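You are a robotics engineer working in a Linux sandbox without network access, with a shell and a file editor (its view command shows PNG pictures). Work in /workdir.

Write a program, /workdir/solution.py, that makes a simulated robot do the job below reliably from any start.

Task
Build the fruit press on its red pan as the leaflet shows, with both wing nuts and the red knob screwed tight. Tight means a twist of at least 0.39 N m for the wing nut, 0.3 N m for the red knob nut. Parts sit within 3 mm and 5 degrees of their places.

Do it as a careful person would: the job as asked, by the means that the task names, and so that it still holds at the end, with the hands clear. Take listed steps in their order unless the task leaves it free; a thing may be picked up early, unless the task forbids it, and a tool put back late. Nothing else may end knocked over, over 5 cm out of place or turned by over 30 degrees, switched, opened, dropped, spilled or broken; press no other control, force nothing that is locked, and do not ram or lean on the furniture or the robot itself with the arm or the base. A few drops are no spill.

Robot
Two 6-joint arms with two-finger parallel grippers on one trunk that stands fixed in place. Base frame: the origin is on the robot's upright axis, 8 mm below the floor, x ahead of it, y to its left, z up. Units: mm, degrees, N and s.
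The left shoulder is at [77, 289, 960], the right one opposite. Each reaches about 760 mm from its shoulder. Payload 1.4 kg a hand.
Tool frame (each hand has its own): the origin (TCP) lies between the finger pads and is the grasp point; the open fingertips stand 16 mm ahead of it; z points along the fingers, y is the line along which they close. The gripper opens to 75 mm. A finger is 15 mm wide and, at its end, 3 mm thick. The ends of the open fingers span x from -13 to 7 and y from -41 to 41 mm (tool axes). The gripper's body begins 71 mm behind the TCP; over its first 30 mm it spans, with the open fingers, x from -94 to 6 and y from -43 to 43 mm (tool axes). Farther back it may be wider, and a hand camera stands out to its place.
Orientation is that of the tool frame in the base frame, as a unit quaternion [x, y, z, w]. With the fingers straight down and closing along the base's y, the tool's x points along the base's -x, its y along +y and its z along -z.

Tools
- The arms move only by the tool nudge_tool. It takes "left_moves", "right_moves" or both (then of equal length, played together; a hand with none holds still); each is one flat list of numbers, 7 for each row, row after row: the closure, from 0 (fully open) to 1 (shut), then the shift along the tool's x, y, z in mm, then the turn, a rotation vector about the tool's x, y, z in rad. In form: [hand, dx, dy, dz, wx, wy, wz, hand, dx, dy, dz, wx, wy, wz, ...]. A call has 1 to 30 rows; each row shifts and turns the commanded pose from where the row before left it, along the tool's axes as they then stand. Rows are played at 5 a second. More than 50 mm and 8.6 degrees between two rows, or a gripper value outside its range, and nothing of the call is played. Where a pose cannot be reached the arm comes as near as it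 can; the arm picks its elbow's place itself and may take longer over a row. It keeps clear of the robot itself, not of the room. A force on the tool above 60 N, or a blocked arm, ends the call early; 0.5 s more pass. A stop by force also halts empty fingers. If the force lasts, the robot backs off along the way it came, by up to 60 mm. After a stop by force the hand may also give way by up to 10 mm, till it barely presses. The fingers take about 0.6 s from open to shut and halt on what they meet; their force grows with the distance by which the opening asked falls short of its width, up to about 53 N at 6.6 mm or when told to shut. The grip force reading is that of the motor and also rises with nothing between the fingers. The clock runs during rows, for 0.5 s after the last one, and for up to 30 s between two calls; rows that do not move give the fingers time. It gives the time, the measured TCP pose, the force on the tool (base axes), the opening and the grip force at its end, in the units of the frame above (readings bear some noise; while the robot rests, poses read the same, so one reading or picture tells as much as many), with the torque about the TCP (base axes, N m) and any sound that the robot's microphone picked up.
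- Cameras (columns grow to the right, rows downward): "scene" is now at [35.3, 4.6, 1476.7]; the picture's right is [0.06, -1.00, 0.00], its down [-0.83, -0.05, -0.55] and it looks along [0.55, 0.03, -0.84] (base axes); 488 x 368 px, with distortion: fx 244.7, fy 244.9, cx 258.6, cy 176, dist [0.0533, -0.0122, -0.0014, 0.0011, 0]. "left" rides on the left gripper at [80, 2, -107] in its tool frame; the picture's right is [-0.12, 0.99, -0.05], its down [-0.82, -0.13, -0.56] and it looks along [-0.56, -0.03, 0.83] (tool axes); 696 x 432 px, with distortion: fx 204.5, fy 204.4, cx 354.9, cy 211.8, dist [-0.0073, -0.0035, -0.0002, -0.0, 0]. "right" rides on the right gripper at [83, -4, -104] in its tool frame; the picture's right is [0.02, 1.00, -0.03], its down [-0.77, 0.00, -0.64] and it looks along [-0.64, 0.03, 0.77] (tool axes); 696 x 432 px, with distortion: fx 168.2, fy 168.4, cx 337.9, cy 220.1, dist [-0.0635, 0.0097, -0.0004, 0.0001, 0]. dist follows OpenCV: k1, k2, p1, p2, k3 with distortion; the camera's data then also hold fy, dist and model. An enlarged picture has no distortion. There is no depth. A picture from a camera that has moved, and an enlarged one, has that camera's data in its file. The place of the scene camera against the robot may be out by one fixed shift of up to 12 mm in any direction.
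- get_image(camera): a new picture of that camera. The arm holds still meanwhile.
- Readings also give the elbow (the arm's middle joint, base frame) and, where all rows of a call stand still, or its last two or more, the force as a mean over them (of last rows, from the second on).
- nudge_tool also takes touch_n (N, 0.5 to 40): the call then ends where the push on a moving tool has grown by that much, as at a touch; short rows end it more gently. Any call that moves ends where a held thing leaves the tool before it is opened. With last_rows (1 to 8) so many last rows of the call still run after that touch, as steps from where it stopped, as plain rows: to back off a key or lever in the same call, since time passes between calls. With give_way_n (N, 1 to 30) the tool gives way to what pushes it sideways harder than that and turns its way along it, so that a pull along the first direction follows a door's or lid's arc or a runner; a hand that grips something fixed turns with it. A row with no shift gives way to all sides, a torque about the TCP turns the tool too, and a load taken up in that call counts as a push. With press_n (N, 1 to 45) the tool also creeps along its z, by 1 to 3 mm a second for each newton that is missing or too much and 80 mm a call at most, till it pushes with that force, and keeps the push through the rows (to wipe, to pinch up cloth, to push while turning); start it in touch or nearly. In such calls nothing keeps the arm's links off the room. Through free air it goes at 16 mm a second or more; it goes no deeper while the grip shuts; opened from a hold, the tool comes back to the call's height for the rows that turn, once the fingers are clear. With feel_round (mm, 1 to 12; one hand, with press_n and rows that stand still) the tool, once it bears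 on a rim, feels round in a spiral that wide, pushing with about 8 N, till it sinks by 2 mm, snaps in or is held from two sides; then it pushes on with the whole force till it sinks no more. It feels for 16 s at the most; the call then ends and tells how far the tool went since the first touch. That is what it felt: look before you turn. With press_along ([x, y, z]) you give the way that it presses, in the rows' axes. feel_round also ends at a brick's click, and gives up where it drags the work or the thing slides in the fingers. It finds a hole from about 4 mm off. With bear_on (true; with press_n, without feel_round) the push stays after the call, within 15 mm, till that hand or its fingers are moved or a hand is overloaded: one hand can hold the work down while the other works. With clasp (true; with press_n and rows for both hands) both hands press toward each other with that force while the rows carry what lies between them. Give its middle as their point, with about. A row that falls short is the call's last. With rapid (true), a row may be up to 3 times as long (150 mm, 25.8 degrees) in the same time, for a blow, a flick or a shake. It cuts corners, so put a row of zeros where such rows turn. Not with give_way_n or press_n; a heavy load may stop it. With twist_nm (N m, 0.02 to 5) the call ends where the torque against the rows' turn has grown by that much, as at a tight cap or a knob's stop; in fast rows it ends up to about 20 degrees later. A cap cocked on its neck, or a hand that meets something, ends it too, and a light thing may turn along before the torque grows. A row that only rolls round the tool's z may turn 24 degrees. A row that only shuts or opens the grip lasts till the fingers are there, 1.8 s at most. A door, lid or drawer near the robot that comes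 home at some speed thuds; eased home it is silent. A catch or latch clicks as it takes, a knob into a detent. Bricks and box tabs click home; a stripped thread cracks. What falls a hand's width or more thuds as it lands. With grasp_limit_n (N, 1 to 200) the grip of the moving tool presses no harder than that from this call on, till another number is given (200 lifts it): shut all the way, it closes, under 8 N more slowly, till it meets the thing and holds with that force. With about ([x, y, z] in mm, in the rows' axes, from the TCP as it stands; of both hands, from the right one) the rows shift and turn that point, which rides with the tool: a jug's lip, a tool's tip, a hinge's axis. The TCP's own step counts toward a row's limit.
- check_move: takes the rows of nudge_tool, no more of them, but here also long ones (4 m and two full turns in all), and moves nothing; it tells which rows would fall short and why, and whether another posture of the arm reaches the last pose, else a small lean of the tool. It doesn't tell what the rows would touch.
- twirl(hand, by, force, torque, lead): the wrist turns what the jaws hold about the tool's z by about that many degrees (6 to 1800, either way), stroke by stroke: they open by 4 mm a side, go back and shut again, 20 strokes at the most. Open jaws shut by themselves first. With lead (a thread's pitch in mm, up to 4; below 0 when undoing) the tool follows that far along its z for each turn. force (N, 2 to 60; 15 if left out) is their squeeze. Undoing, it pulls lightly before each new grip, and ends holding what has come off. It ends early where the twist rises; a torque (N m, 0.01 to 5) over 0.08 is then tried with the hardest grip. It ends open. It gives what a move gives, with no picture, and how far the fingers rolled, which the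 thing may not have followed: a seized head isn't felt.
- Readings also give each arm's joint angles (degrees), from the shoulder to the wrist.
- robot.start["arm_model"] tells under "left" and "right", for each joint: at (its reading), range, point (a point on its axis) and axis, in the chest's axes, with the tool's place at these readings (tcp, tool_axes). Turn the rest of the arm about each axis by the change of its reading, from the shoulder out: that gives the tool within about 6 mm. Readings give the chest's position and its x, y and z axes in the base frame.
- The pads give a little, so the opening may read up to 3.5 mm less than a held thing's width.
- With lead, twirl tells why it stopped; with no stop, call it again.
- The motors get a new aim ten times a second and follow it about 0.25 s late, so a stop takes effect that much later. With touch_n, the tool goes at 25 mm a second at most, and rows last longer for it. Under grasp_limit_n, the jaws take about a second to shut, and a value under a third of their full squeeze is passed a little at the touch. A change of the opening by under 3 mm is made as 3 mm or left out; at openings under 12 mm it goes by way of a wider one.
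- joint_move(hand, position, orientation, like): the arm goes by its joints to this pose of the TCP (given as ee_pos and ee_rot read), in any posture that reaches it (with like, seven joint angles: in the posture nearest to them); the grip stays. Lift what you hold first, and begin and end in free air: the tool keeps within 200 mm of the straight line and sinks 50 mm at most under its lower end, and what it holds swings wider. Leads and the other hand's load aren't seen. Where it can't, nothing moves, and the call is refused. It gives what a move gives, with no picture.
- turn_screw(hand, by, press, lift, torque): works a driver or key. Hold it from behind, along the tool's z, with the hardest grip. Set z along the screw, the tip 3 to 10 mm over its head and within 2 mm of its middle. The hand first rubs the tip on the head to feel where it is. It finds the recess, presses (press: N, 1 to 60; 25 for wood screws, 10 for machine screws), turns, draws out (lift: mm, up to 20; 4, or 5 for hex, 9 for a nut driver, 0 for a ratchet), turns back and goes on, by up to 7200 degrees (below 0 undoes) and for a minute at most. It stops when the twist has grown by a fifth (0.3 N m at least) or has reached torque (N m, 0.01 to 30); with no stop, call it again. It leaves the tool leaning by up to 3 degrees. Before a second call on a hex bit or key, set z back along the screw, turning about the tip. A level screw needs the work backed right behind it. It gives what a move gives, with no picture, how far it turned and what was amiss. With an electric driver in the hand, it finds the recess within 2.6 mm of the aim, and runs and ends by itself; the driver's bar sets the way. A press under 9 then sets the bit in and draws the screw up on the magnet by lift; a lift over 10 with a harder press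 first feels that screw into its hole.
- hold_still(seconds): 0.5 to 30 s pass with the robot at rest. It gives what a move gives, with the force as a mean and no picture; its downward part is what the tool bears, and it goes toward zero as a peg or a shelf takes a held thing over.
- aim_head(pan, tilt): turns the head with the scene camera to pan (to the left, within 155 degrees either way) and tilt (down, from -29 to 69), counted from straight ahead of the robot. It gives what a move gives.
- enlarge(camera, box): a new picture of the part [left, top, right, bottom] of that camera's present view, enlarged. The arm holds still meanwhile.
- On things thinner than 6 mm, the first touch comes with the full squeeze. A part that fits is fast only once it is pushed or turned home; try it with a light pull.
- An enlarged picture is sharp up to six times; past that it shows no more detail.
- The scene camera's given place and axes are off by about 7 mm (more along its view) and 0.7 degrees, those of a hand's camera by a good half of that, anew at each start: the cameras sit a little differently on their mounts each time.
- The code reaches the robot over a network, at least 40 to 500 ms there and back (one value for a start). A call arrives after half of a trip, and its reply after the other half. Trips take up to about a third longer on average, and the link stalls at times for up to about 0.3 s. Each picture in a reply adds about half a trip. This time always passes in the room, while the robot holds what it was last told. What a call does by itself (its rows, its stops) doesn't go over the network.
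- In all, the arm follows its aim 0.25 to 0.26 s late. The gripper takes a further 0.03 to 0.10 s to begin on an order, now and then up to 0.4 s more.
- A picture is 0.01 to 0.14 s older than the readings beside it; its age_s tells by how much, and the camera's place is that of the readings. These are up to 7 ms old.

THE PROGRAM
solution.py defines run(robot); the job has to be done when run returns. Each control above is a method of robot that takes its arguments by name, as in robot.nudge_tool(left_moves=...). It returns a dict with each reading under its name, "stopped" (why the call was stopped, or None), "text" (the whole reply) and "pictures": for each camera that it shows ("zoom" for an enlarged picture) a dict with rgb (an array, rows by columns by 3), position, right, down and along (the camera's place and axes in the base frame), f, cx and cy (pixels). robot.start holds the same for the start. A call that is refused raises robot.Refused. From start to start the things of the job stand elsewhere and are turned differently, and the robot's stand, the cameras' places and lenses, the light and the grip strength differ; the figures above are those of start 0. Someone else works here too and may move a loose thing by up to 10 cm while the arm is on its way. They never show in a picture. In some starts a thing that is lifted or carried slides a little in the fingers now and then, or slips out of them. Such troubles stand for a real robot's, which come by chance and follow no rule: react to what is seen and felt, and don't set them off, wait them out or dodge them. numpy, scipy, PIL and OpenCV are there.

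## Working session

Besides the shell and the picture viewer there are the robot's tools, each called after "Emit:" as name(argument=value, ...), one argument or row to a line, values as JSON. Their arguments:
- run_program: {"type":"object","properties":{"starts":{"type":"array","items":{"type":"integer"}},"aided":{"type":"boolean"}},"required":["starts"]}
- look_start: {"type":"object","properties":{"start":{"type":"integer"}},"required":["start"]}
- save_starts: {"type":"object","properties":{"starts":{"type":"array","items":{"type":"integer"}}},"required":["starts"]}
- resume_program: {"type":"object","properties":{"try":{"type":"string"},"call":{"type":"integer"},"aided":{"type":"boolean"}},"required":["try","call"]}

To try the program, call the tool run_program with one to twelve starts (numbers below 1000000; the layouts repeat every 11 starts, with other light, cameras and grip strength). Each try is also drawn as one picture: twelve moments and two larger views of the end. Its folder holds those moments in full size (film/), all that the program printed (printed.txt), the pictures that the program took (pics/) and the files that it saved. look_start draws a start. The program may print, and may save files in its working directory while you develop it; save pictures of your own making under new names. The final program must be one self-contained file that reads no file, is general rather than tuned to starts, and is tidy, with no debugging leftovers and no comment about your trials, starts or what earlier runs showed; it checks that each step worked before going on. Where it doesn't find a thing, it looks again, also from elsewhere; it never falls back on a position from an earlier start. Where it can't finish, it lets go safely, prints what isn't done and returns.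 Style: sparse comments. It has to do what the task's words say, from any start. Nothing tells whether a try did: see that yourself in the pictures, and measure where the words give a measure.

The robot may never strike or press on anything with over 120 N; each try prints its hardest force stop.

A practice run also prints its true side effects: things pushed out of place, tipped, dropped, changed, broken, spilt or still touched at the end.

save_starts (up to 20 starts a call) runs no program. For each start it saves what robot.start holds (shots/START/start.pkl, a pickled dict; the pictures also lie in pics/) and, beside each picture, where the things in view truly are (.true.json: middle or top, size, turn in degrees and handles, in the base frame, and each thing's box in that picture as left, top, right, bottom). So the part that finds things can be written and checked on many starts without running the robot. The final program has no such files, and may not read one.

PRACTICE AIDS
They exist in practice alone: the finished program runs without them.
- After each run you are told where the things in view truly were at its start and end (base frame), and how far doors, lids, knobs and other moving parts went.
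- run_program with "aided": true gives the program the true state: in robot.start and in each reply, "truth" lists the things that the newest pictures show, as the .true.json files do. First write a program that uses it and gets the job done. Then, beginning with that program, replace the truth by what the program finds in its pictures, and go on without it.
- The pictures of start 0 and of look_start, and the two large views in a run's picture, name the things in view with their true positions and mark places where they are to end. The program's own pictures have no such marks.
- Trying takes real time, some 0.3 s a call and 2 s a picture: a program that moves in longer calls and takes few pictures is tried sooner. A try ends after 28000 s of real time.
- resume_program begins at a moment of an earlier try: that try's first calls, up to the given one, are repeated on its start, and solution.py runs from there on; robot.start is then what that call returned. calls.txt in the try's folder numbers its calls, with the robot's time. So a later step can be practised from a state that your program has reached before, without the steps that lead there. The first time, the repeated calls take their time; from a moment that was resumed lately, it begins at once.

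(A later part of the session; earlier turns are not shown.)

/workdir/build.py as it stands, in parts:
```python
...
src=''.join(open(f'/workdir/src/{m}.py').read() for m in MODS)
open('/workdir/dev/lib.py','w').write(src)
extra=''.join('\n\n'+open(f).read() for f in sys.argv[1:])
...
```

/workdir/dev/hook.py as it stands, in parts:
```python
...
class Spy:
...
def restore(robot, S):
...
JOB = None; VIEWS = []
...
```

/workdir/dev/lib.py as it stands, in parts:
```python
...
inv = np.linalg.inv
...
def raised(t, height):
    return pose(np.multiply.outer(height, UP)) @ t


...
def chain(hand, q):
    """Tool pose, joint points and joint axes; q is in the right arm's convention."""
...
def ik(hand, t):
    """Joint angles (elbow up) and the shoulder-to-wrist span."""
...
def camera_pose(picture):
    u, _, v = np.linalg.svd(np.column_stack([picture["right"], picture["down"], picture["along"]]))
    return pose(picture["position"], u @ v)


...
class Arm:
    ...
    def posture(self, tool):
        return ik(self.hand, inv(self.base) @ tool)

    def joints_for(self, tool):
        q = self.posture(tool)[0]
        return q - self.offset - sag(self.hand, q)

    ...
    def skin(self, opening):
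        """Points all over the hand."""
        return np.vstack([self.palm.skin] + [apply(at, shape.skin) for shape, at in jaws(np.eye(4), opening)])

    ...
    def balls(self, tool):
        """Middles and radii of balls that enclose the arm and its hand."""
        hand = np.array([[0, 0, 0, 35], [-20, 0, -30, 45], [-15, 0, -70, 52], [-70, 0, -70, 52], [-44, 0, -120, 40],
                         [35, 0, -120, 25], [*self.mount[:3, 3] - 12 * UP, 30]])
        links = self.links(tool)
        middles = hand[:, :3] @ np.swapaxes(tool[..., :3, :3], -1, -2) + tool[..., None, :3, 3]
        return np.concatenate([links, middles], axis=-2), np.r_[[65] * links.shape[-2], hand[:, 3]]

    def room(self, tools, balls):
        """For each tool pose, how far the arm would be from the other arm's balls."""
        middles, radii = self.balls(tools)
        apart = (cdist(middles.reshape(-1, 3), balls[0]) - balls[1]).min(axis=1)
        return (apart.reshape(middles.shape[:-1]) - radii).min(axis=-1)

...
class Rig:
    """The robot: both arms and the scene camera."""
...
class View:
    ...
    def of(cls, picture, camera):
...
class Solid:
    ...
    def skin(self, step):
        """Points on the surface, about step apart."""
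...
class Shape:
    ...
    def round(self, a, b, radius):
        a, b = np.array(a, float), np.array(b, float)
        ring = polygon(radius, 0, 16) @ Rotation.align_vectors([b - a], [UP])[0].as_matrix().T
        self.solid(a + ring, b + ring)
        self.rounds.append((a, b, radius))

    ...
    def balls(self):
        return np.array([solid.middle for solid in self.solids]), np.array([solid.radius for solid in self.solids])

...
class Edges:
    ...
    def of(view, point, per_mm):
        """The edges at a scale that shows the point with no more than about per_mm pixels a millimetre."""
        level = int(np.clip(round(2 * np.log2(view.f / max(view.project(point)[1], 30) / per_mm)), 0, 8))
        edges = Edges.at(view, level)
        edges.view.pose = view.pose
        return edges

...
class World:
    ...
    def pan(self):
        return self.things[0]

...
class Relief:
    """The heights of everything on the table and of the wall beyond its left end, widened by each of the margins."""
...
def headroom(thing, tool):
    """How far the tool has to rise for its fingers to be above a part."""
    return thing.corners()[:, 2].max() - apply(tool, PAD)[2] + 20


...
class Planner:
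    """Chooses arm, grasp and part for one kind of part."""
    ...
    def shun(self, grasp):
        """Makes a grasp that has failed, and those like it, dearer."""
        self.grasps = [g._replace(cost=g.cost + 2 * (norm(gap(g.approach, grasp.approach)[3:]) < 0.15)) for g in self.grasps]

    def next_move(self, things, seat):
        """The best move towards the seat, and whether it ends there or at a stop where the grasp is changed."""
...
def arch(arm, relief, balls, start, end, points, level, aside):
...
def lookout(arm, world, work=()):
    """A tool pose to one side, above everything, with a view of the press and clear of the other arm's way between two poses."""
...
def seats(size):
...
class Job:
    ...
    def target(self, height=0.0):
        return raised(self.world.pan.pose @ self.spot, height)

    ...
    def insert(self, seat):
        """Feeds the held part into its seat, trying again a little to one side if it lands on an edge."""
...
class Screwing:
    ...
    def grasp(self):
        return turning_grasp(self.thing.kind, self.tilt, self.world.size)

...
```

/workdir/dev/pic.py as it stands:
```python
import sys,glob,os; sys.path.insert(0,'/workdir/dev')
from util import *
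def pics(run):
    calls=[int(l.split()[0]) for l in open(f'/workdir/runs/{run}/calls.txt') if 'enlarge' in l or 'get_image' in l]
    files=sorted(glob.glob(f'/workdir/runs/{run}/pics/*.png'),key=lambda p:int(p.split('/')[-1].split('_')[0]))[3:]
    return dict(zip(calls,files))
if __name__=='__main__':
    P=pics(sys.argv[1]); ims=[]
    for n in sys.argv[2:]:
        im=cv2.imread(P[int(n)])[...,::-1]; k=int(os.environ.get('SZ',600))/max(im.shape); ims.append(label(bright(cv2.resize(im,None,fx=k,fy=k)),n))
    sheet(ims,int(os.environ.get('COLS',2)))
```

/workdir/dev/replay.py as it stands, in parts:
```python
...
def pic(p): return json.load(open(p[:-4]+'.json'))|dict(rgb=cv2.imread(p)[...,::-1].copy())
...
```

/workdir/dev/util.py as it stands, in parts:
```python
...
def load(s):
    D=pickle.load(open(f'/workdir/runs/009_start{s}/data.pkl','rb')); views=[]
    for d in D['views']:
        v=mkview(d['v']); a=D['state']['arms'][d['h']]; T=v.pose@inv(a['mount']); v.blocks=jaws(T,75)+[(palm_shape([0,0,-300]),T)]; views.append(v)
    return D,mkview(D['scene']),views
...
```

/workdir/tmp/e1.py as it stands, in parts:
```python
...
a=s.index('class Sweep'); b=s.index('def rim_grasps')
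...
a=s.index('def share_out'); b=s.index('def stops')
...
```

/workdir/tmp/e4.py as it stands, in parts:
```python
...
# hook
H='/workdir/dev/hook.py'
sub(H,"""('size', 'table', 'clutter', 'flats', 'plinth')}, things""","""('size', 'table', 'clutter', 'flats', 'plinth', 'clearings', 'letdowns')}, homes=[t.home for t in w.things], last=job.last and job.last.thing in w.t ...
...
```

```bash
cd /workdir && cat src/kin.py; cat dev/tsurvey.py; cat dev/util.py | head -40; grep -h "MOVE handle" runs/0[3-4]*/log.txt /dev/null; grep -l "MOVE handle" runs/0[3-4]*/log.txt | tr '\n' ' '
```

```text
UP = np.array([0.0, 0.0, 1.0])
SIDE = {"left": -1.0, "right": 1.0}


def norm(v):
    return np.linalg.norm(v, axis=-1)


def unit(v):
    return np.asarray(v, float) / norm(v)[..., None]


def rot(vec):
    return Rotation.from_rotvec(vec).as_matrix()


def rotvec(mat):
    return Rotation.from_matrix(mat).as_rotvec()


def about(axis, angle):
    i, j = (axis + 1) % 3, (axis + 2) % 3
    r = np.zeros(np.shape(angle) + (3, 3))
    r[..., axis, axis] = 1
    r[..., i, i] = r[..., j, j] = np.cos(angle)
    r[..., j, i], r[..., i, j] = np.sin(angle), -np.sin(angle)
    return r


rot_x, rot_y, rot_z = (functools.partial(about, axis) for axis in range(3))


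def pose(p=(0, 0, 0), r=np.eye(3)):
    t = np.zeros(np.broadcast_shapes(np.shape(p)[:-1], r.shape[:-2]) + (4, 4))
    t[..., :3, :3], t[..., :3, 3], t[..., 3, 3] = r, p, 1
    return t


inv = np.linalg.inv


def apply(t, points):
    return np.asarray(points, float) @ t[:3, :3].T + t[:3, 3]


def raised(t, height):
    return pose(np.multiply.outer(height, UP)) @ t


def nudged(t, step):
    """t shifted by step[:3] and turned by step[3:] about its own origin, in outer axes."""
    return pose(t[:3, 3] + step[:3], rot(step[3:6]) @ t[:3, :3])


def gap(a, b):
    """The step that takes b to a."""
    return np.r_[a[:3, 3] - b[:3, 3], rotvec(a[:3, :3] @ b[:3, :3].T)]


def wrap(a, period=2 * np.pi):
    return (a + period / 2) % period - period / 2


def yaw_of(place):
    return np.arctan2(place[1, 0] - place[0, 1], place[0, 0] + place[1, 1])


def tipped(place):
    return abs(place[2, 2]) < 0.95


def upright(point, yaw):
    return pose(point, rot_z(yaw))


def leaning(azimuth, tilt):
    """Tool axes with the fingers leaning by tilt towards azimuth and closing level."""
    return rot_z(azimuth) @ rot_y(np.pi - tilt)


UPPER, FORE, WRIST, REACH_Z, REACH_X = 264.0, 252.24, 74.0, 166.28, 44.02
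BEND = np.radians(103.76)


def base_of(hand):
    return np.array([60.0, -300.0 * SIDE[hand], 960.0])


def chain(hand, q):
    """Tool pose, joint points and joint axes; q is in the right arm's convention."""
    q = np.moveaxis(q, -1, 0)
    column = rot_z(q[0])
    out, n, up = np.moveaxis(column, -1, 0)
    wrist = column @ rot_y(q[1] + q[2] + q[3])
    links = [base_of(hand) + 0 * out, 20 * out, UPPER * (column @ rot_y(q[1]))[..., 2],
             FORE * (column @ rot_y(q[1] + q[2] - BEND))[..., 0], WRIST * wrist[..., 2], 0 * out]
    points = np.cumsum(np.stack(links, axis=-2), axis=-2)
    r = wrist @ rot_x(q[4]) @ rot_z(q[5])
    return (pose(points[..., 5, :] + r @ [REACH_X, 0, REACH_Z], r), points,
            np.stack([up, n, n, n, wrist[..., 0], r[..., 2]], axis=-2))


def fk(hand, q):
    return chain(hand, q)[0]


def ik(hand, t):
    """Joint angles (elbow up) and the shoulder-to-wrist span."""
    r = t[..., :3, :3]
    x, y, z = np.moveaxis(t[..., :3, 3] - r @ [REACH_X, 0, REACH_Z] - base_of(hand), -1, 0)
    yaw = np.arctan2(y, x)
    r = rot_z(-yaw) @ r
    dip = np.arctan2(r[..., 0, 2], r[..., 2, 2]) % (2 * np.pi)
    r = rot_y(-dip) @ r
    a, b = np.hypot(x, y) - 20 - WRIST * np.sin(dip), z - WRIST * np.cos(dip)
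    span = np.hypot(a, b)
    fold = np.arccos(np.clip((span ** 2 - UPPER ** 2 - FORE ** 2) / (2 * UPPER * FORE), -1, 1))
    shoulder = np.arctan2(a, b) - np.arctan2(FORE * np.sin(fold), UPPER + FORE * np.cos(fold))
    elbow = BEND - np.pi / 2 + fold
    return np.stack([yaw, shoulder, elbow, wrap(dip - shoulder - elbow), np.arctan2(-r[..., 1, 2], r[..., 2, 2]),
                     np.arctan2(-r[..., 0, 1], r[..., 0, 0])], axis=-1), span


def read_joints(hand, reply):
    a = np.radians(np.delete(reply[hand + "_joint angles"], 2))
    a[4] -= np.pi / 2
    a[[0, 4, 5]] *= SIDE[hand]
    return a


def read_pose(hand, reply):
    return pose(reply[hand + "_ee_pos"], Rotation.from_quat(reply[hand + "_ee_rot"]).as_matrix())
import sys,time; sys.path.insert(0,'/workdir/dev')
from replay import *
NAMES={'press pan':'pan','foot ring':'ring','oak stave':'stave','top hoop':'hoop','press plate':'plate','screw beam':'beam'}
def truths(s):
    T=[t for p in glob.glob(f'/workdir/shots/{s}/pics/*scene.true.json') for t in (lambda j: j if isinstance(j,list) else j['things'])(json.load(open(p)))]
    return [(NAMES.get(t['name'],t['name']),t) for t in T]
def surveyed(run):
    if 'start' in run: rig,w,eyes,shots,scene=calibrated(run); s=int(run.split('start')[1]); cloud=w.clutter
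    else:
        s=int(run); D,scene,V=load(s)
        class R: start=D['start']
        rig=Rig(R); w=World(); eyes=Eyes(rig,w); cloud=D['cloud']
        for h,a in rig.arms.items(): a.mount=D['state']['arms'][h]['mount']
        shots=[(rig.arms[d['h']],0,0,v) for d,v in zip(D['views'],V)]
    lib.tour=lambda rig:shots; lib.calibrate=lambda *a:cloud; eyes.overview=lambda:scene
    return s,rig,w,eyes.survey()
if __name__=='__main__':
  for run in sys.argv[1:]:
    t0=time.time(); s,rig,w,views=surveyed(run); T=truths(s); E=[]
    A=np.array([min([x.at[:2] for x in w.of(k)],key=lambda p:norm(p-t['centre'][:2]),default=[0,0]) for k,t in T])@[1,1j]; B=np.array([t['centre'][:2] for k,t in T])@[1,1j]; W=np.ones(len(A))
    for _ in range(9): c=np.linalg.lstsq(np.c_[A*W,W],B*W,rcond=None)[0]; E=abs(A*c[0]+c[1]-B); W=1/np.hypot(1,E)
    print(T[E.argmax()][0],B[E.argmax()],end=' ')
    M=[]
    for t in list(w.things)[1:]:
        i=w.things.index(t); w.things.remove(t); M.append((round(merit(w.pin_down(t.kind,t.pose,views)),2),t.kind)); w.things.insert(i,t)
    print(run,len(w.things),'size %.3f table err %.1f'%(w.size,w.table-dict(T)['pan']['foot_top_z'][0]),'xy',np.sort(E)[-2:],' '.join('%.2f %s'%m for m in sorted(M)[:3]),'%.0fs'%(time.time()-t0),flush=True)
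import sys,pickle; sys.path.insert(0,'/workdir/dev')
from lib import *
np.set_printoptions(precision=1,suppress=True,linewidth=200)
def mkview(d): return View(d['rgb'],d['f'],d['centre'],d['pose'],d['valid'])
def bright(im,g=0.7): return np.clip(255*(im/255.)**g,0,255).astype(np.uint8)
def sheet(ims,cols,out='/workdir/tmp/a.png',sc=1):
    ims=[cv2.resize(i,None,fx=sc,fy=sc,interpolation=cv2.INTER_AREA if sc<1 else cv2.INTER_CUBIC) if sc!=1 else i for i in ims]
    H=max(i.shape[0] for i in ims);W=max(i.shape[1] for i in ims)
    m=np.zeros((H*((len(ims)+cols-1)//cols),W*cols,3),np.uint8)
    for j,i in enumerate(ims): m[j//cols*H:j//cols*H+i.shape[0],j%cols*W:j%cols*W+i.shape[1]]=i
    cv2.imwrite(out,m[...,::-1])
def label(im,t): cv2.putText(im,t,(4,16),0,0.5,(0,0,0),3); cv2.putText(im,t,(4,16),0,0.5,(255,255,0),1); return im
def ortho(v,O,ex,ey,xr,yr,ppm,step=10,g=0.7):
    xs=np.arange(xr[0],xr[1],1/ppm); ys=np.arange(yr[1],yr[0],-1/ppm)
    P=np.array(O)+xs[None,:,None]*np.array(ex)+ys[:,None,None]*np.array(ey)
    uv=v.project(P)[0].astype(np.float32); im=bright(cv2.remap(v.rgb,uv[...,0],uv[...,1],cv2.INTER_CUBIC),g); o=im.copy()
    for x in range(int(np.ceil(xr[0]/step))*step,int(xr[1]),step):
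        u=int(round((x-xr[0])*ppm)); cv2.line(o,(u,0),(u,len(ys)),(255,0,255) if x==0 else (0,255,255),1)
    for y in range(int(np.ceil(yr[0]/step))*step,int(yr[1]),step):
        w=int(round((yr[1]-y)*ppm)); cv2.line(o,(0,w),(len(xs),w),(255,0,255) if y==0 else (0,255,255),1)
    im=cv2.addWeighted(im,.68,o,.32,0); k=step*(1 if step*ppm>=30 else 2)
    for x in range(int(np.ceil(xr[0]/k))*k,int(xr[1]),k): cv2.putText(im,str(x),(int((x-xr[0])*ppm)-8,len(ys)-4),0,0.38,(255,255,0),1)
    for y in range(int(np.ceil(yr[0]/k))*k,int(yr[1]),k): cv2.putText(im,str(y),(1,int((yr[1]-y)*ppm)+4),0,0.38,(255,255,0),1)
    return im
def load(s):
    D=pickle.load(open(f'/workdir/runs/009_start{s}/data.pkl','rb')); views=[]
    for d in D['views']:
        v=mkview(d['v']); a=D['state']['arms'][d['h']]; T=v.pose@inv(a['mount']); v.blocks=jaws(T,75)+[(palm_shape([0,0,-300]),T)]; views.append(v)
    return D,mkview(D['scene']),views
def overlay(v,things,blocks=(),crop=None,size=None,col=(0,255,255)):
    im=bright(v.rgb,.8); U=[v.project(visible(s,T,v,[b for b in list(things)+list(blocks) if b[1] is not T])[0])[0] for s,T in things]; uv=np.vstack(U); lo=np.zeros(2,int); k=1
    if crop and len(uv): lo=np.maximum(uv.min(0)-crop,0).astype(int); hi=(uv.max(0)+crop).astype(int); im=im[lo[1]:hi[1],lo[0]:hi[0]]
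    if size: k=size/max(im.shape[:2]); im=cv2.resize(im,None,fx=k,fy=k,interpolation=cv2.INTER_CUBIC if k>1 else cv2.INTER_AREA)
    im=np.ascontiguousarray(im)
    for q in ((uv-lo+.5)*k-.5): cv2.circle(im,tuple((q*16).astype(int)),13,col,-1,cv2.LINE_AA,4)
    return im
def plot(series,H=130,W=1200):
    ims=[]
    for name,ys in series:
        ys=np.atleast_2d(ys); lo,hi=ys.min()-1e-6,ys.max()+1e-6; im=np.full((H,W,3),255,np.uint8); im[-1]=0
 765  1544  2226 MOVE handle [ 383.1 -215.1  756.4] left direct cost 1.5 tilt 30 w 8.2 short 0.0
 688  1506  2264 MOVE handle [ 352.6 -474.2  735.7] right direct cost 1.1 tilt 30 w 8.3 short 0.0
 783  1764  2452 MOVE handle [ 321.1 -262.6  748.8] left direct cost 1.9 tilt 45 w 8.2 short 0.0
 838  1634  2342 MOVE handle [ 380.4 -292.6  750.6] left direct cost 4.9 tilt 45 w 8.2 short 1.1
 748  1530  2199 MOVE handle [ 174.8 -545.3  746.9] right direct cost 0.9 tilt 23 w 8.5 short 0.0
1015  2363  3563 MOVE handle [ 385.4 -287.3  734.4] left direct cost 1.6 tilt 45 w 8.8 short 0.0
 748  1615  2288 MOVE handle [ 289.3 -412.7  748.8] right direct cost 1.1 tilt 30 w 8.3 short 0.0
 814  1580  2487 MOVE handle [ 320.7 -488.1  755.3] right direct cost 0.3 tilt 23 w 8.7 short 0.0
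 833  1594  2509 MOVE handle [ 321.3 -489.4  753.4] right direct cost 2.1 tilt 30 w 8.7 short 0.0
 857  1631  2614 MOVE handle [ 412.7 -230.7  749.5] left direct cost 1.5 tilt 38 w 8.3 short 0.0
 878  1954  2942 MOVE handle [ 371.7 -249.8  750.9] left direct cost 1.6 tilt 45 w 8.6 short 0.0
 854  1561  2455 MOVE handle [ 310.5 -486.2  731.8] right direct cost 1.3 tilt 30 w 8.6 short 0.0
 830  1549  2239 MOVE handle [ 320.9 -487.5  756. ] right direct cost 0.3 tilt 23 w 8.7 short 0.0
 921  1954  2700 MOVE handle [ 322.6 -263.6  747. ] left direct cost 2.0 tilt 45 w 8.1 short 0.0
 950  1957  2674 MOVE handle [ 385.3 -214.1  750.8] left direct cost 1.5 tilt 30 w 8.2 short 0.0
 963  2122  2939 MOVE handle [ 385.6 -288.2  751.3] left direct cost 4.5 tilt 45 w 8.2 short 0.0
1028  2023  3174 MOVE handle [ 388.7 -284.2  737.9] left direct cost 0.9 tilt 45 w 8.8 short 0.0
 851  1745  1599 MOVE handle [ 385.6 -288.2  751.3] left direct cost 4.5 tilt 45 w 8.2 short 0.0
 860  1602  2820 MOVE handle [ 351.9 -474.4  738.7] right direct cost 1.1 tilt 30 w 8.3 short 0.0
 901  1957  3285 MOVE handle [ 312.8 -442.2  751.5] right direct cost 0.4 tilt 30 w 8.3 short 0.0
 905  1935  3602 MOVE handle [ 305.7 -489.9  734.7] right direct cost 1.3 tilt 30 w 8.6 short 0.0
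 870  2143  3874 MOVE handle [ 176.2 -545.   756.7] right direct cost 0.9 tilt 23 w 8.5 short 0.0
 904  2139  4053 MOVE handle [ 327.2 -486.5  747.5] right direct cost 1.0 tilt 23 w 8.7 short 0.0
 917  2205  4058 MOVE handle [ 415.2 -231.2  745.3] left direct cost 1.5 tilt 38 w 8.3 short 0.0
1031  2493  4463 MOVE handle [ 382.  -214.6  752.4] left direct cost 1.5 tilt 30 w 8.2 short 0.0
 976  1953  3153 MOVE handle [ 371.7 -246.   751. ] left direct cost 1.5 tilt 38 w 8.6 short 0.0
 930  1773  3033 MOVE handle [ 323.5 -262.   750.5] left direct cost 1.9 tilt 45 w 8.2 short 0.0
 957  1733  2886 MOVE handle [ 378.8 -290.4  749.2] left direct cost 4.7 tilt 45 w 8.2 short 1.0
 989  1805  2982 MOVE handle [ 176.6 -545.2  752.1] right direct cost 0.8 tilt 23 w 8.5 short 0.9
 901  1636  2943 MOVE handle [ 354.6 -476.3  739.8] right direct cost 1.1 tilt 30 w 8.3 short 0.0
 964  2035  3258 MOVE handle [ 390.3 -286.   736.9] left direct cost 1.6 tilt 45 w 8.8 short 0.0
 849  1597  2966 MOVE handle [ 292.8 -416.4  748.1] right direct cost 1.1 tilt 30 w 8.3 short 0.0
 871  1782  3064 MOVE handle [ 302.4 -487.1  732.1] right direct cost 1.3 tilt 30 w 8.6 short 0.0
 845  1678  2919 MOVE handle [ 326.7 -481.3  755.5] right direct cost 0.3 tilt 23 w 8.7 short 0.0
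1040  2166  3330 MOVE handle [ 414.8 -234.5  743. ] left direct cost 1.5 tilt 38 w 8.3 short 0.0
 968  1920  3245 MOVE handle [ 372.8 -248.1  747.5] left direct cost 1.6 tilt 45 w 8.6 short 0.0
 942  2012  3360 MOVE handle [ 317.9 -261.7  751.6] left direct cost 1.8 tilt 45 w 8.1 short 0.9
 923  1891  3119 MOVE handle [ 178.4 -551.8  752.9] right direct cost 0.9 tilt 23 w 8.5 short 0.0
runs/031_start21/log.txt runs/034_start13/log.txt runs/034_start20/log.txt runs/036_start22/log.txt runs/036_start23/log.txt runs/036_start25/log.txt runs/036_start26/log.txt runs/037_start28/log.txt runs/037_start29/log.txt runs/037_start30/log.txt runs/038_start27/log.txt runs/038_start28/log.txt runs/038_start31/log.txt runs/038_start32/log.txt runs/040_start33/log.txt runs/040_start36/log.txt runs/041_start33/log.txt runs/042_start35/log.txt runs/042_start37/log.txt runs/042_start38/log.txt runs/043_start34/log.txt runs/043_start39/log.txt runs/043_start40/log.txt runs/043_start43/log.txt runs/045_start41/log.txt runs/045_start42/log.txt runs/045_start44/log.txt runs/045_start45/log.txt runs/045_start46/log.txt runs/045_start47/log.txt runs/046_start48/log.txt runs/046_start49/log.txt runs/046_start50/log.txt runs/046_start51/log.txt runs/046_start52/log.txt runs/046_start53/log.txt runs/046_start56/log.txt 
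```

View /workdir/runs/047_start62/film/11_2286s.png

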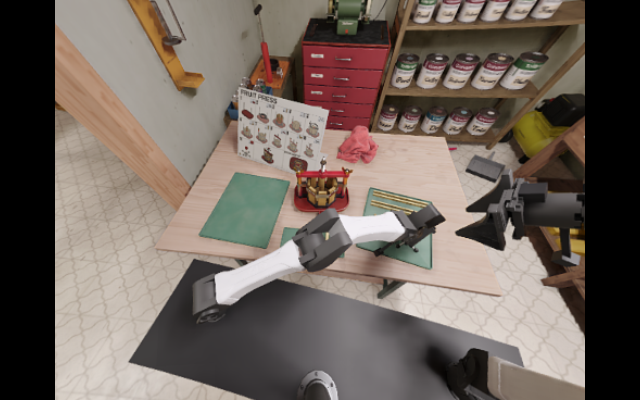

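```bash
cd /workdir && cat > tmp/q62.py <<'E'
import sys; sys.path.insert(0,'/workdir/dev')
from replay import *
import pic as PIC
P=PIC.pics('047_start62')
class R: start=pickle.load(open('shots/62/start.pkl','rb'))
rig=Rig(R); a=rig.arms['left']
print([(j['range']) for j in R.start['arm_model']['left']['joints']] if 'joints' in R.start['arm_model']['left'] else R.start['arm_model']['left'])
for n in (944,971,998,1025,1052,1124):
    T=camera_pose(pic(P[n]))@inv(a.mount); q,s=ik('left',T); print(n,T[:3,3],np.degrees(q),s, chain('left',q)[1][2])
E
python3 tmp/q62.py; grep -h -A14 "MOVE handle" runs/046_start51/log.txt runs/043_start40/log.txt | cut -c1-200
```

```text
{'at': [29.72, 13.55, 0.0, 91.15, 75.32, 90.15, 29.84], 'range': [[-148.0, 173.0], [-88.0, 118.0], [0.0, 0.0], [2.0, 175.0], [-88.0, 88.0], [2.0, 178.0], [-118.0, 118.0]], 'point': [[60.0, 300.0, -40.9], [77.4, 290.1, 0.0], [77.4, 290.1, 0.0], [131.1, 259.4, 256.7], [350.1, 134.4, 252.5], [384.4, 114.8, 178.5], [350.1, 134.5, 143.2]], 'axis': [[0.0, 0.0, -1.0], [0.4957, 0.8685, 0.0], [0.0, 0.0, 0.0], [0.4957, 0.8685, 0.0], [0.4957, 0.8685, 0.0], [0.8685, -0.4957, -0.0003], [-0.0011, -0.0025, 1.0]], 'slides': [False, False, False, False, False, False, False], 'tcp': [306.3, 134.7, 12.2], 'tool_axes': [[-1.0, -0.0021, -0.0011], [-0.0021, 1.0, 0.0025], [0.0011, 0.0025, -1.0]]}
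944 [ 376.5 -213.9  793.1] [-60.4  62.7  57.1  24.4 -11.9 -17. ] 479.8527027087276 [ 185.6   78.6 1081.1]
971 [ 384.5 -213.8  787.6] [-59.9  64.9  53.7  26.  -12.5 -17.9] 485.1650003011345 [ 190.1   75.9 1071.8]
998 [ 390.4 -209.6  787.4] [-58.6  63.8  56.3  23.4  -9.1 -13.2] 481.0997058701801 [ 193.9   80.8 1076.6]
1025 [ 389.6 -209.2  787.2] [-58.5  63.9  56.   23.9  -8.5 -12.4] 481.55981757120475 [ 194.2   80.8 1076.2]
1052 [ 392.7 -209.8  788.5] [-58.2  64.2  55.2  24.1  -7.9 -11.3] 482.89970952520275 [ 195.7   80.9 1074.9]
1124 [ 424.2 -242.4  787.4] [-57.6  71.5  44.7  19.4  -8.3  -9.5] 497.531000249362 [ 204.9   71.7 1043.6]
1040  2166  3330 MOVE handle [ 414.8 -234.5  743. ] left direct cost 1.5 tilt 38 w 8.3 short 0.0
1046  2184  3341     WATCH [-3.8  2.5 -4.1] [-0.3  0.9  0.4] 0.73/1.1
1048  2184  3343     standing q0.73 s1.1 [-1.2  0.9  0.8][0.1 0.1 0.2]
1052  2194  3347     descended [-0.7  0.2  1.9][ 0.1  0.1 -0.4] [ 0.  -0.8 -0.3]
1053  2196  3349     shut 7.3
1053  2196  3349     gripped 7.3 [-0.3  0.8  1.8] [-0.8  0.4  0. ]
1057  2201  3357     anchor q0.39 s0.9 [ 0.1 -0.5  0.2][-0.  -0.  -0.6]
1057  2201  3358     in_hand q0.50 s1.6 [0.5 0.1 0.8][-0.1  0.4  0.2]
1060  2201  3364     anchor q0.47 s1.9 [ 0.3 -0.3 -0.1][ 0.  -0.  -0.2]
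1060  2201  3365     in_hand q0.55 s1.6 [0.2 0.3 1.2][0.  0.3 0.1]
1061  2211  3369     aimed [-0.2  0.6 -0.9] [ 1.4 -0.5 -0.4]
1062  2214  3370     sink 14.0 [ 0.3  1.7 -1.3] [ 0.8 -0.5 -0.6] 7.3
1064  2220  3389     SHAKEN
1064  2220  3389     sink -1.5 [ 0.6  0.2 -0.5] [ 2.1 -1.1 -0.8] 7.3
1069  2224  3396     anchor q0.35 s1.0 [-0.1 -1.1 -0.4][ 0.  -0.  -0.3]
--
 917  2205  4058 MOVE handle [ 415.2 -231.2  745.3] left direct cost 1.5 tilt 38 w 8.3 short 0.0
 923  2225  4073     WATCH [-3.4  0.7 -1.2] [-0.6  0.5 -0.6] 0.59/1.1
 925  2225  4076     standing q0.59 s1.1 [-2.2  2.  -0.2][ 0.  -0.2 -0.1]
 931  2242  4087     descended [-0.6 -0.1 -1.1][0. 0. 0.] [0.2 0.2 0.4]
 932  2244  4089     shut 7.4
 932  2244  4089     gripped 7.4 [-0.8 -0.3 -0.1] [-0.1  1.6  0.4]
 936  2250  4101     anchor q0.56 s0.8 [0.2 0.  0.3][-0.  -0.  -0.2]
 936  2250  4101     in_hand q0.53 s1.7 [ 1.2 -0.3  0.3][-0.   0.   0.1]
 940  2263  4113     aimed [0.4 1.5 0.5] [ 1.5  0.5 -0.8]
 941  2266  4116     sink 14.0 [ 0.8  0.8 -0.6] [ 1.3 -0.4 -0.1] 7.4
 943  2273  4140     SHAKEN
 943  2273  4140     sink -1.5 [ 0.3 -0.2 -0.5] [-1.1 -1.5 -0.4] 7.4
 948  2277  4151     anchor q0.55 s0.9 [-0.  -0.1  0.1][-0.  -0.  -0.2]
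 948  2277  4152   SEATED handle q0.59 s2.2 [ 0.6 -0.2 -0.8][-0.3 -0.1  0.2]
 950  2288  4158 STATE 950 
```

```bash
cd /workdir && cat >> tmp/q62.py <<'E'
print()
for n,p in P.items():
    j=json.load(open(p[:-4]+'.json'))
    if n>640 and j['position'][2]<1400:
        h='left' if j['position'][1]>380 else 'right' if j['position'][1]<-230 and j['position'][2]>1000 else None
        if h=='left' or (h and n>930 and n<1000):
            T=camera_pose(j)@inv(rig.arms[h].mount); q,s=ik(h,T); print(n,h,T[:3,3],np.degrees(q))
E
python3 tmp/q62.py | tail -n +8
```

```text
645 left [ 347.   501.5 1060.4] [47.4  6.1 83.7 73.5 39.7 68.1]
650 left [ 347.   501.5 1060.4] [47.4  6.1 83.7 73.5 39.7 68.1]
685 left [ 345.8  500.  1055.3] [47.2  5.9 84.9 72.9 39.4 67.9]
715 left [ 344.5  500.8 1059.1] [47.5  5.5 84.5 73.3 39.3 68. ]
730 left [ 344.5  500.8 1059.1] [47.5  5.5 84.5 73.3 39.3 68. ]
744 left [ 344.5  500.8 1059.1] [47.5  5.5 84.5 73.3 39.3 68. ]
825 left [ 341.1  496.6 1058.4] [47.6  5.2 85.  74.2 39.7 68.3]
938 left [ 358.9  503.  1060.4] [45.7 10.2 78.4 76.4 38.8 68.6]
939 right [ 346.7 -259.5 1057.8] [-12.   -7.5 100.6  72.4 -49.2 -69.5]
966 left [ 358.   505.7 1060.9] [45.9 10.6 77.6 76.9 38.3 68.4]
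993 left [ 356.9  506.6 1060.8] [46.2 10.7 77.4 77.1 38.4 68.3]
1020 left [ 357.2  506.  1062.6] [46.1 10.8 77.  77.5 38.5 68.5]
1047 left [ 357.   507.4 1060.2] [46.3 10.8 77.5 77.1 38.5 68.6]
1074 left [ 356.5  506.6 1059.2] [46.2 10.8 77.7 77.1 38.3 68.5]
1075 left [ 356.5  506.6 1059.2] [46.2 10.8 77.7 77.1 38.3 68.5]
1081 left [ 356.5  506.6 1059.2] [46.2 10.8 77.7 77.1 38.3 68.5]
1087 left [ 356.5  506.6 1059.3] [46.2 10.8 77.7 77.1 38.3 68.5]
1093 left [ 356.5  506.6 1059.3] [46.2 10.8 77.7 77.1 38.3 68.5]
1098 left [ 420.4  547.4 1041.1] [40.1 26.9 58.6 74.9 26.8 54.1]
1107 left [ 355.1  506.1 1060.4] [46.2 10.2 78.1 76.9 38.1 68.4]
1117 left [ 212.5  462.7 1043.2] [ 57.6 -23.1 110.1  71.8  26.   52.5]
```

```bash
cd /workdir && for r in runs/04[0-6]_start*; do echo -n "${r#runs/} "; awk '/MOVE/{k=$5; a=($0~/left/)?"L":"R"; f=1} /WATCH/{if(f&&(k=="handle"||k=="knob"||k=="beam")){match($0,/\[[^]]*\]/); printf "%s%s%s ", substr(k,1,1),a,substr($0,RSTART,RLENGTH)}; f=0} /!!.*twist|!!.*torque/{printf "%s ", ($0~/left hand/)?"tL":"tR"}' $r/log.txt; echo; done | tr -s ' '; grep -h '!!' runs/04[0-6]_start*/log.txt | cut -c20-260 | sed 's/[0-9.]\+/N/g' | sort | uniq -c | sort -rn | head -12
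```

```text
040_start33 bL[-0.7 3.2 -0.3] tR tL hL[ 1.7 0.7 -1. ] kL[-1.7 1.3 1. ] kL[ 0.8 0.1 -1.6] kL[-0.8 -0.5 -2.3] tR tR 
040_start34 bR[ 0.5 1. -0.5] tR 
040_start35 
040_start36 bL[-1. 2.1 -2.9] tR tL hL[-2.5 1.6 -0.4] kL[0.2 2.7 1.2] tL 
041_start33 bL[ 3. 1.3 -0.7] hL[-3.5 3.1 -0.3] kL[ 0.2 4.1 -2.6] 
042_start34 bR[ 1. 0.1 -1.7] tR 
042_start35 bR[ 0.6 2.1 -0.4] tR tL hR[-5.2 0.8 -2.4] kR[-3. 1.5 -0.4] tR 
042_start37 bR[-0.4 -0.3 -1.8] tR tL hR[-0.9 -0.3 -2.2] kR[-1.9 -1.2 -2. ] tL tL 
042_start38 bR[ 0.9 1.1 -1.8] tR tR tL hR[-1.4 1.6 -2.1] kR[-1.2 -1.2 -1.9] tR 
043_start34 bR[ 0.1 -0. -0.5] tR tL hR[-1.9 1.7 -2.3] kR[-1.8 -0.8 0.2] tR 
043_start39 bR[ 1.1 -0.6 -0.6] bR[-0.6 2.8 -3.5] tR tL hR[-7. 1.6 -1.5] kR[-0.5 4. 0.4] tR 
043_start40 bL[-0.7 0.4 -1.9] tR tL hL[-3.4 0.7 -1.2] kL[-0.5 2.9 -1.8] tL 
043_start41 
043_start42 
043_start43 bL[0.5 0.3 0.7] tL tR hL[-7. 1. -3.2] kL[-2.6 2.6 -1.8] tR 
045_start41 bL[-0.6 -0.7 -2.3] tR tL hL[-2.8 3.5 -4.1] kL[ 0.3 5.1 -2.6] tL 
045_start42 bL[ 0.2 1.9 -0.2] tR tL hL[-1.2 0.5 -1.8] kL[-1.1 0.9 -0.7] tL 
045_start44 bL[-0.4 3.5 0.4] tR tL hL[-1.1 0.6 -1.2] kL[-1.7 3. -2.2] tR 
045_start45 bR[1. 2.4 0.5] tL tR hR[ 0.8 3.1 -1.2] kR[-0.3 1.9 0.9] tR 
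045_start46 bR[-0.8 -2.2 -2.1] tR tL hR[-4.2 0.4 -2.2] kR[-0.6 1.4 -2.9] tR 
045_start47 bL[-0.3 0.7 -2. ] tR tL hL[-1.7 0.2 -2.2] kL[-2.3 3. -1.3] tL 
046_start48 bR[ 0. 0.8 -2.2] tL tR hR[-3.1 0.4 1. ] kR[ 0.9 2.7 -0.4] tR 
046_start49 bR[ 1. 2.1 -0.4] tR tL hR[-1.2 -0.2 -0. ] kR[-2.1 -1.1 -1.7] tR 
046_start50 bR[-1.6 -2.2 -1.3] tR tL hR[-1.7 0.2 -0.5] kL[-0.6 0.1 1.3] tR 
046_start51 bL[ 0.7 1. -1.9] tR tL hL[-3.8 2.5 -4.1] kL[-1.2 2.3 -1.9] tL 
046_start52 bL[1.2 1. 0.8] tR tL hL[-3.9 2.3 -3.8] kL[-1.6 3.7 -0.2] tL 
046_start53 bL[2.1 1.1 1.1] tL tR hL[-4.1 1.2 -3.7] kL[-2.9 3.8 0.6] tL 
046_start56 bR[ 0.1 0.1 -1.8] tL tR hR[-0.4 -0. 0.3] kR[-1. -0.7 -0.6] tR 
     39 !! nudge_tool stopped in row N (right hand): the torque grew by the amount asked; the commanded pose is now the measured one ['stopped in row N (right hand): the torque grew by the amount asked; the commanded pose is now the measured one']
     32 !! nudge_tool stopped in row N (left hand): the torque grew by the amount asked; the commanded pose is now the measured one ['stopped in row N (left hand): the torque grew by the amount asked; the commanded pose is now the measured one']
      7 !! nudge_tool None ["right hand out of reach, approached as far as the arm can: row N (row N: the arm would meet the robot's body; short by N mm and N degrees)"]
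      2 !! nudge_tool stopped in row N (left hand): the held thing left the tool; the commanded pose is now the measured one ['stopped in row N (left hand): the held thing left the tool; the commanded pose is now the measured one']
      1 !! nudge_tool stopped in row N (right hand): the held thing left the tool; the commanded pose is now the measured one ['stopped in row N (right hand): the held thing left the tool; the commanded pose is now the measured one']
      1 !! nudge_tool None ["left hand out of reach, approached as far as the arm can: row N (row N: the arm would meet the robot's body; short by N mm and N degrees)"]
```

```bash
cd /workdir && ls runs/046_start51/state10* && cat > tmp/r62.py <<'E'
import sys,os; sys.path.insert(0,'/workdir/dev'); os.chdir('/workdir/tmp')
exec(open('/workdir/dev/lib.py').read()+open('/workdir/dev/hook.py').read())
class R: start={}; Refused=Exception
SPY=Spy(R)
S=pickle.load(open('/workdir/runs/046_start51/state'+sys.argv[1]+'.pkl','rb')); job=JOB=restore(SPY,S); w=job.world
L,Rt=job.rig.arms.values(); h=w.of('handle')[0]; print(h.at,w.pan.at)
P=Planner(job.rig,w,'handle'); seat=seats(w.size)[8][0]
def put(a,t): a.q=a.wish=a.joints_for(t); a.goal=t
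for k in range(8):
    t0=time.time()
    m,d=P.next_move([h],seat); P.shun(m.grasp); a=m.arm; o=a.other
    put(o,lookout(o,w,[m.source@m.grasp.tool,m.target@m.grasp.tool]))
    tool=m.source@m.grasp.approach; tool=raised(tool,headroom(h,tool)); res=[]
    for op in (o.tool(),lookout(o,w)):
        for s,e in (lookout(a,w),tool),(tool,lookout(a,w)):
            res.append([bool(arch(a,Relief(w),o.balls(op),s,e,a.skin(m.grasp.opening),lv,0)) for lv in (5,3)])
    print(k,a.hand,d,round(m.cost,1),tool[:3,3],np.degrees(a.posture(tool)[0]),o.tool()[:3,3],np.array(res,int).ravel(),a.room(tool[None],o.balls(o.tool())),'%.0f'%(time.time()-t0))
E
python3 tmp/r62.py $(ls runs/046_start51/state10[0-3]* | tail -1 | sed 's/.*state//; s/.pkl//')
```

```text
runs/046_start51/state1037.pkl
runs/046_start51/state1071.pkl
[ 414.8 -234.5  743. ] [552.5 118.5 755.5]
0 left True 1.5 [ 390.9 -215.6  784.7] [-59.   67.2  50.   27.9 -11.4 -17.3] [ 340.1 -381.  1049. ] [1 1 1 1 0 0 0 0] [80.6] 12
1 left True 3.5 [ 390.9 -215.6  784.7] [-59.   67.2  50.   27.9 -11.4 -17.3] [ 340.1 -381.  1049. ] [1 1 1 1 0 0 0 0] [80.6] 12
2 left True 5.5 [ 390.9 -215.6  784.7] [-59.   67.2  50.   27.9 -11.4 -17.3] [ 340.1 -381.  1049. ] [1 1 1 1 0 0 0 0] [80.6] 11
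3 left True 7.5 [ 390.9 -215.6  784.7] [-59.   67.2  50.   27.9 -11.4 -17.3] [ 340.1 -381.  1049. ] [1 1 1 1 0 0 0 0] [80.6] 11
4 left True 9.5 [ 390.9 -215.6  784.7] [-59.   67.2  50.   27.9 -11.4 -17.3] [ 340.1 -381.  1049. ] [1 1 1 1 0 0 0 0] [80.6] 12
5 left True 9.9 [ 428.4 -245.3  783.8] [-58.1  76.9  34.6  26.1 -12.9 -15. ] [ 240.  -321.2 1049. ] [1 1 1 1 0 0 0 0] [86.] 12
6 left True 11.5 [ 390.9 -215.6  784.7] [-59.   67.2  50.   27.9 -11.4 -17.3] [ 340.1 -381.  1049. ] [1 1 1 1 0 0 0 0] [80.6] 12
7 left True 11.9 [ 428.4 -245.3  783.8] [-58.1  76.9  34.6  26.1 -12.9 -15. ] [ 240.  -321.2 1049. ] [1 1 1 1 0 0 0 0] [86.] 11
```

```bash
cd /workdir && cp -r src src_bak3 && grep -n "PARK\|def mirrored\|rig.reply\|\.reply" src/*.py && sed -n '/^def tour/,/^def /p' src/survey.py src/view.py | head -40 && cat dev/ed.py
```

```text
src/arm.py:264:        self.reply = robot.start
src/arm.py:267:        self.reply = reply
src/view.py:242:PARK = np.radians([-66, -24, 112, 72, 0, 0])
src/view.py:249:def mirrored(arm, q):
src/view.py:258:        arm.swing(mirrored(arm, PARK))
src/view.py:264:        arm.swing(mirrored(arm, PARK))
def tour(rig):
    """Pictures from many postures high over the table; leaves both arms parked."""
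    shots = []
    for arm in rig.arms.values():
        arm.swing(mirrored(arm, PARK))
    for arm in rig.arms.values():
        for q in CALIBRATION:
            arm.swing(mirrored(arm, q), rest=2)
            picture = rig.robot.get_image(camera=arm.hand)["pictures"][arm.hand]
            shots.append((arm, arm.q, arm.slack, View.of(picture, camera_pose(picture))))
        arm.swing(mirrored(arm, PARK))
    return shots
def sub(f,a,b):
    f=f if '/' in f else f'/workdir/src/{f}.py'
    s=open(f).read(); assert s.count(a)==1,(f,a,s.count(a)); open(f,'w').write(s.replace(a,b))
def cut(f,a,b,new):
    """replace from marker a up to (not including) marker b"""
    f=f if '/' in f else f'/workdir/src/{f}.py'
    s=open(f).read(); assert s.count(a)==1,(f,a,s.count(a)); i=s.index(a); j=s.index(b,i+1) if b else len(s); open(f,'w').write(s[:i]+new+s[j:])
```

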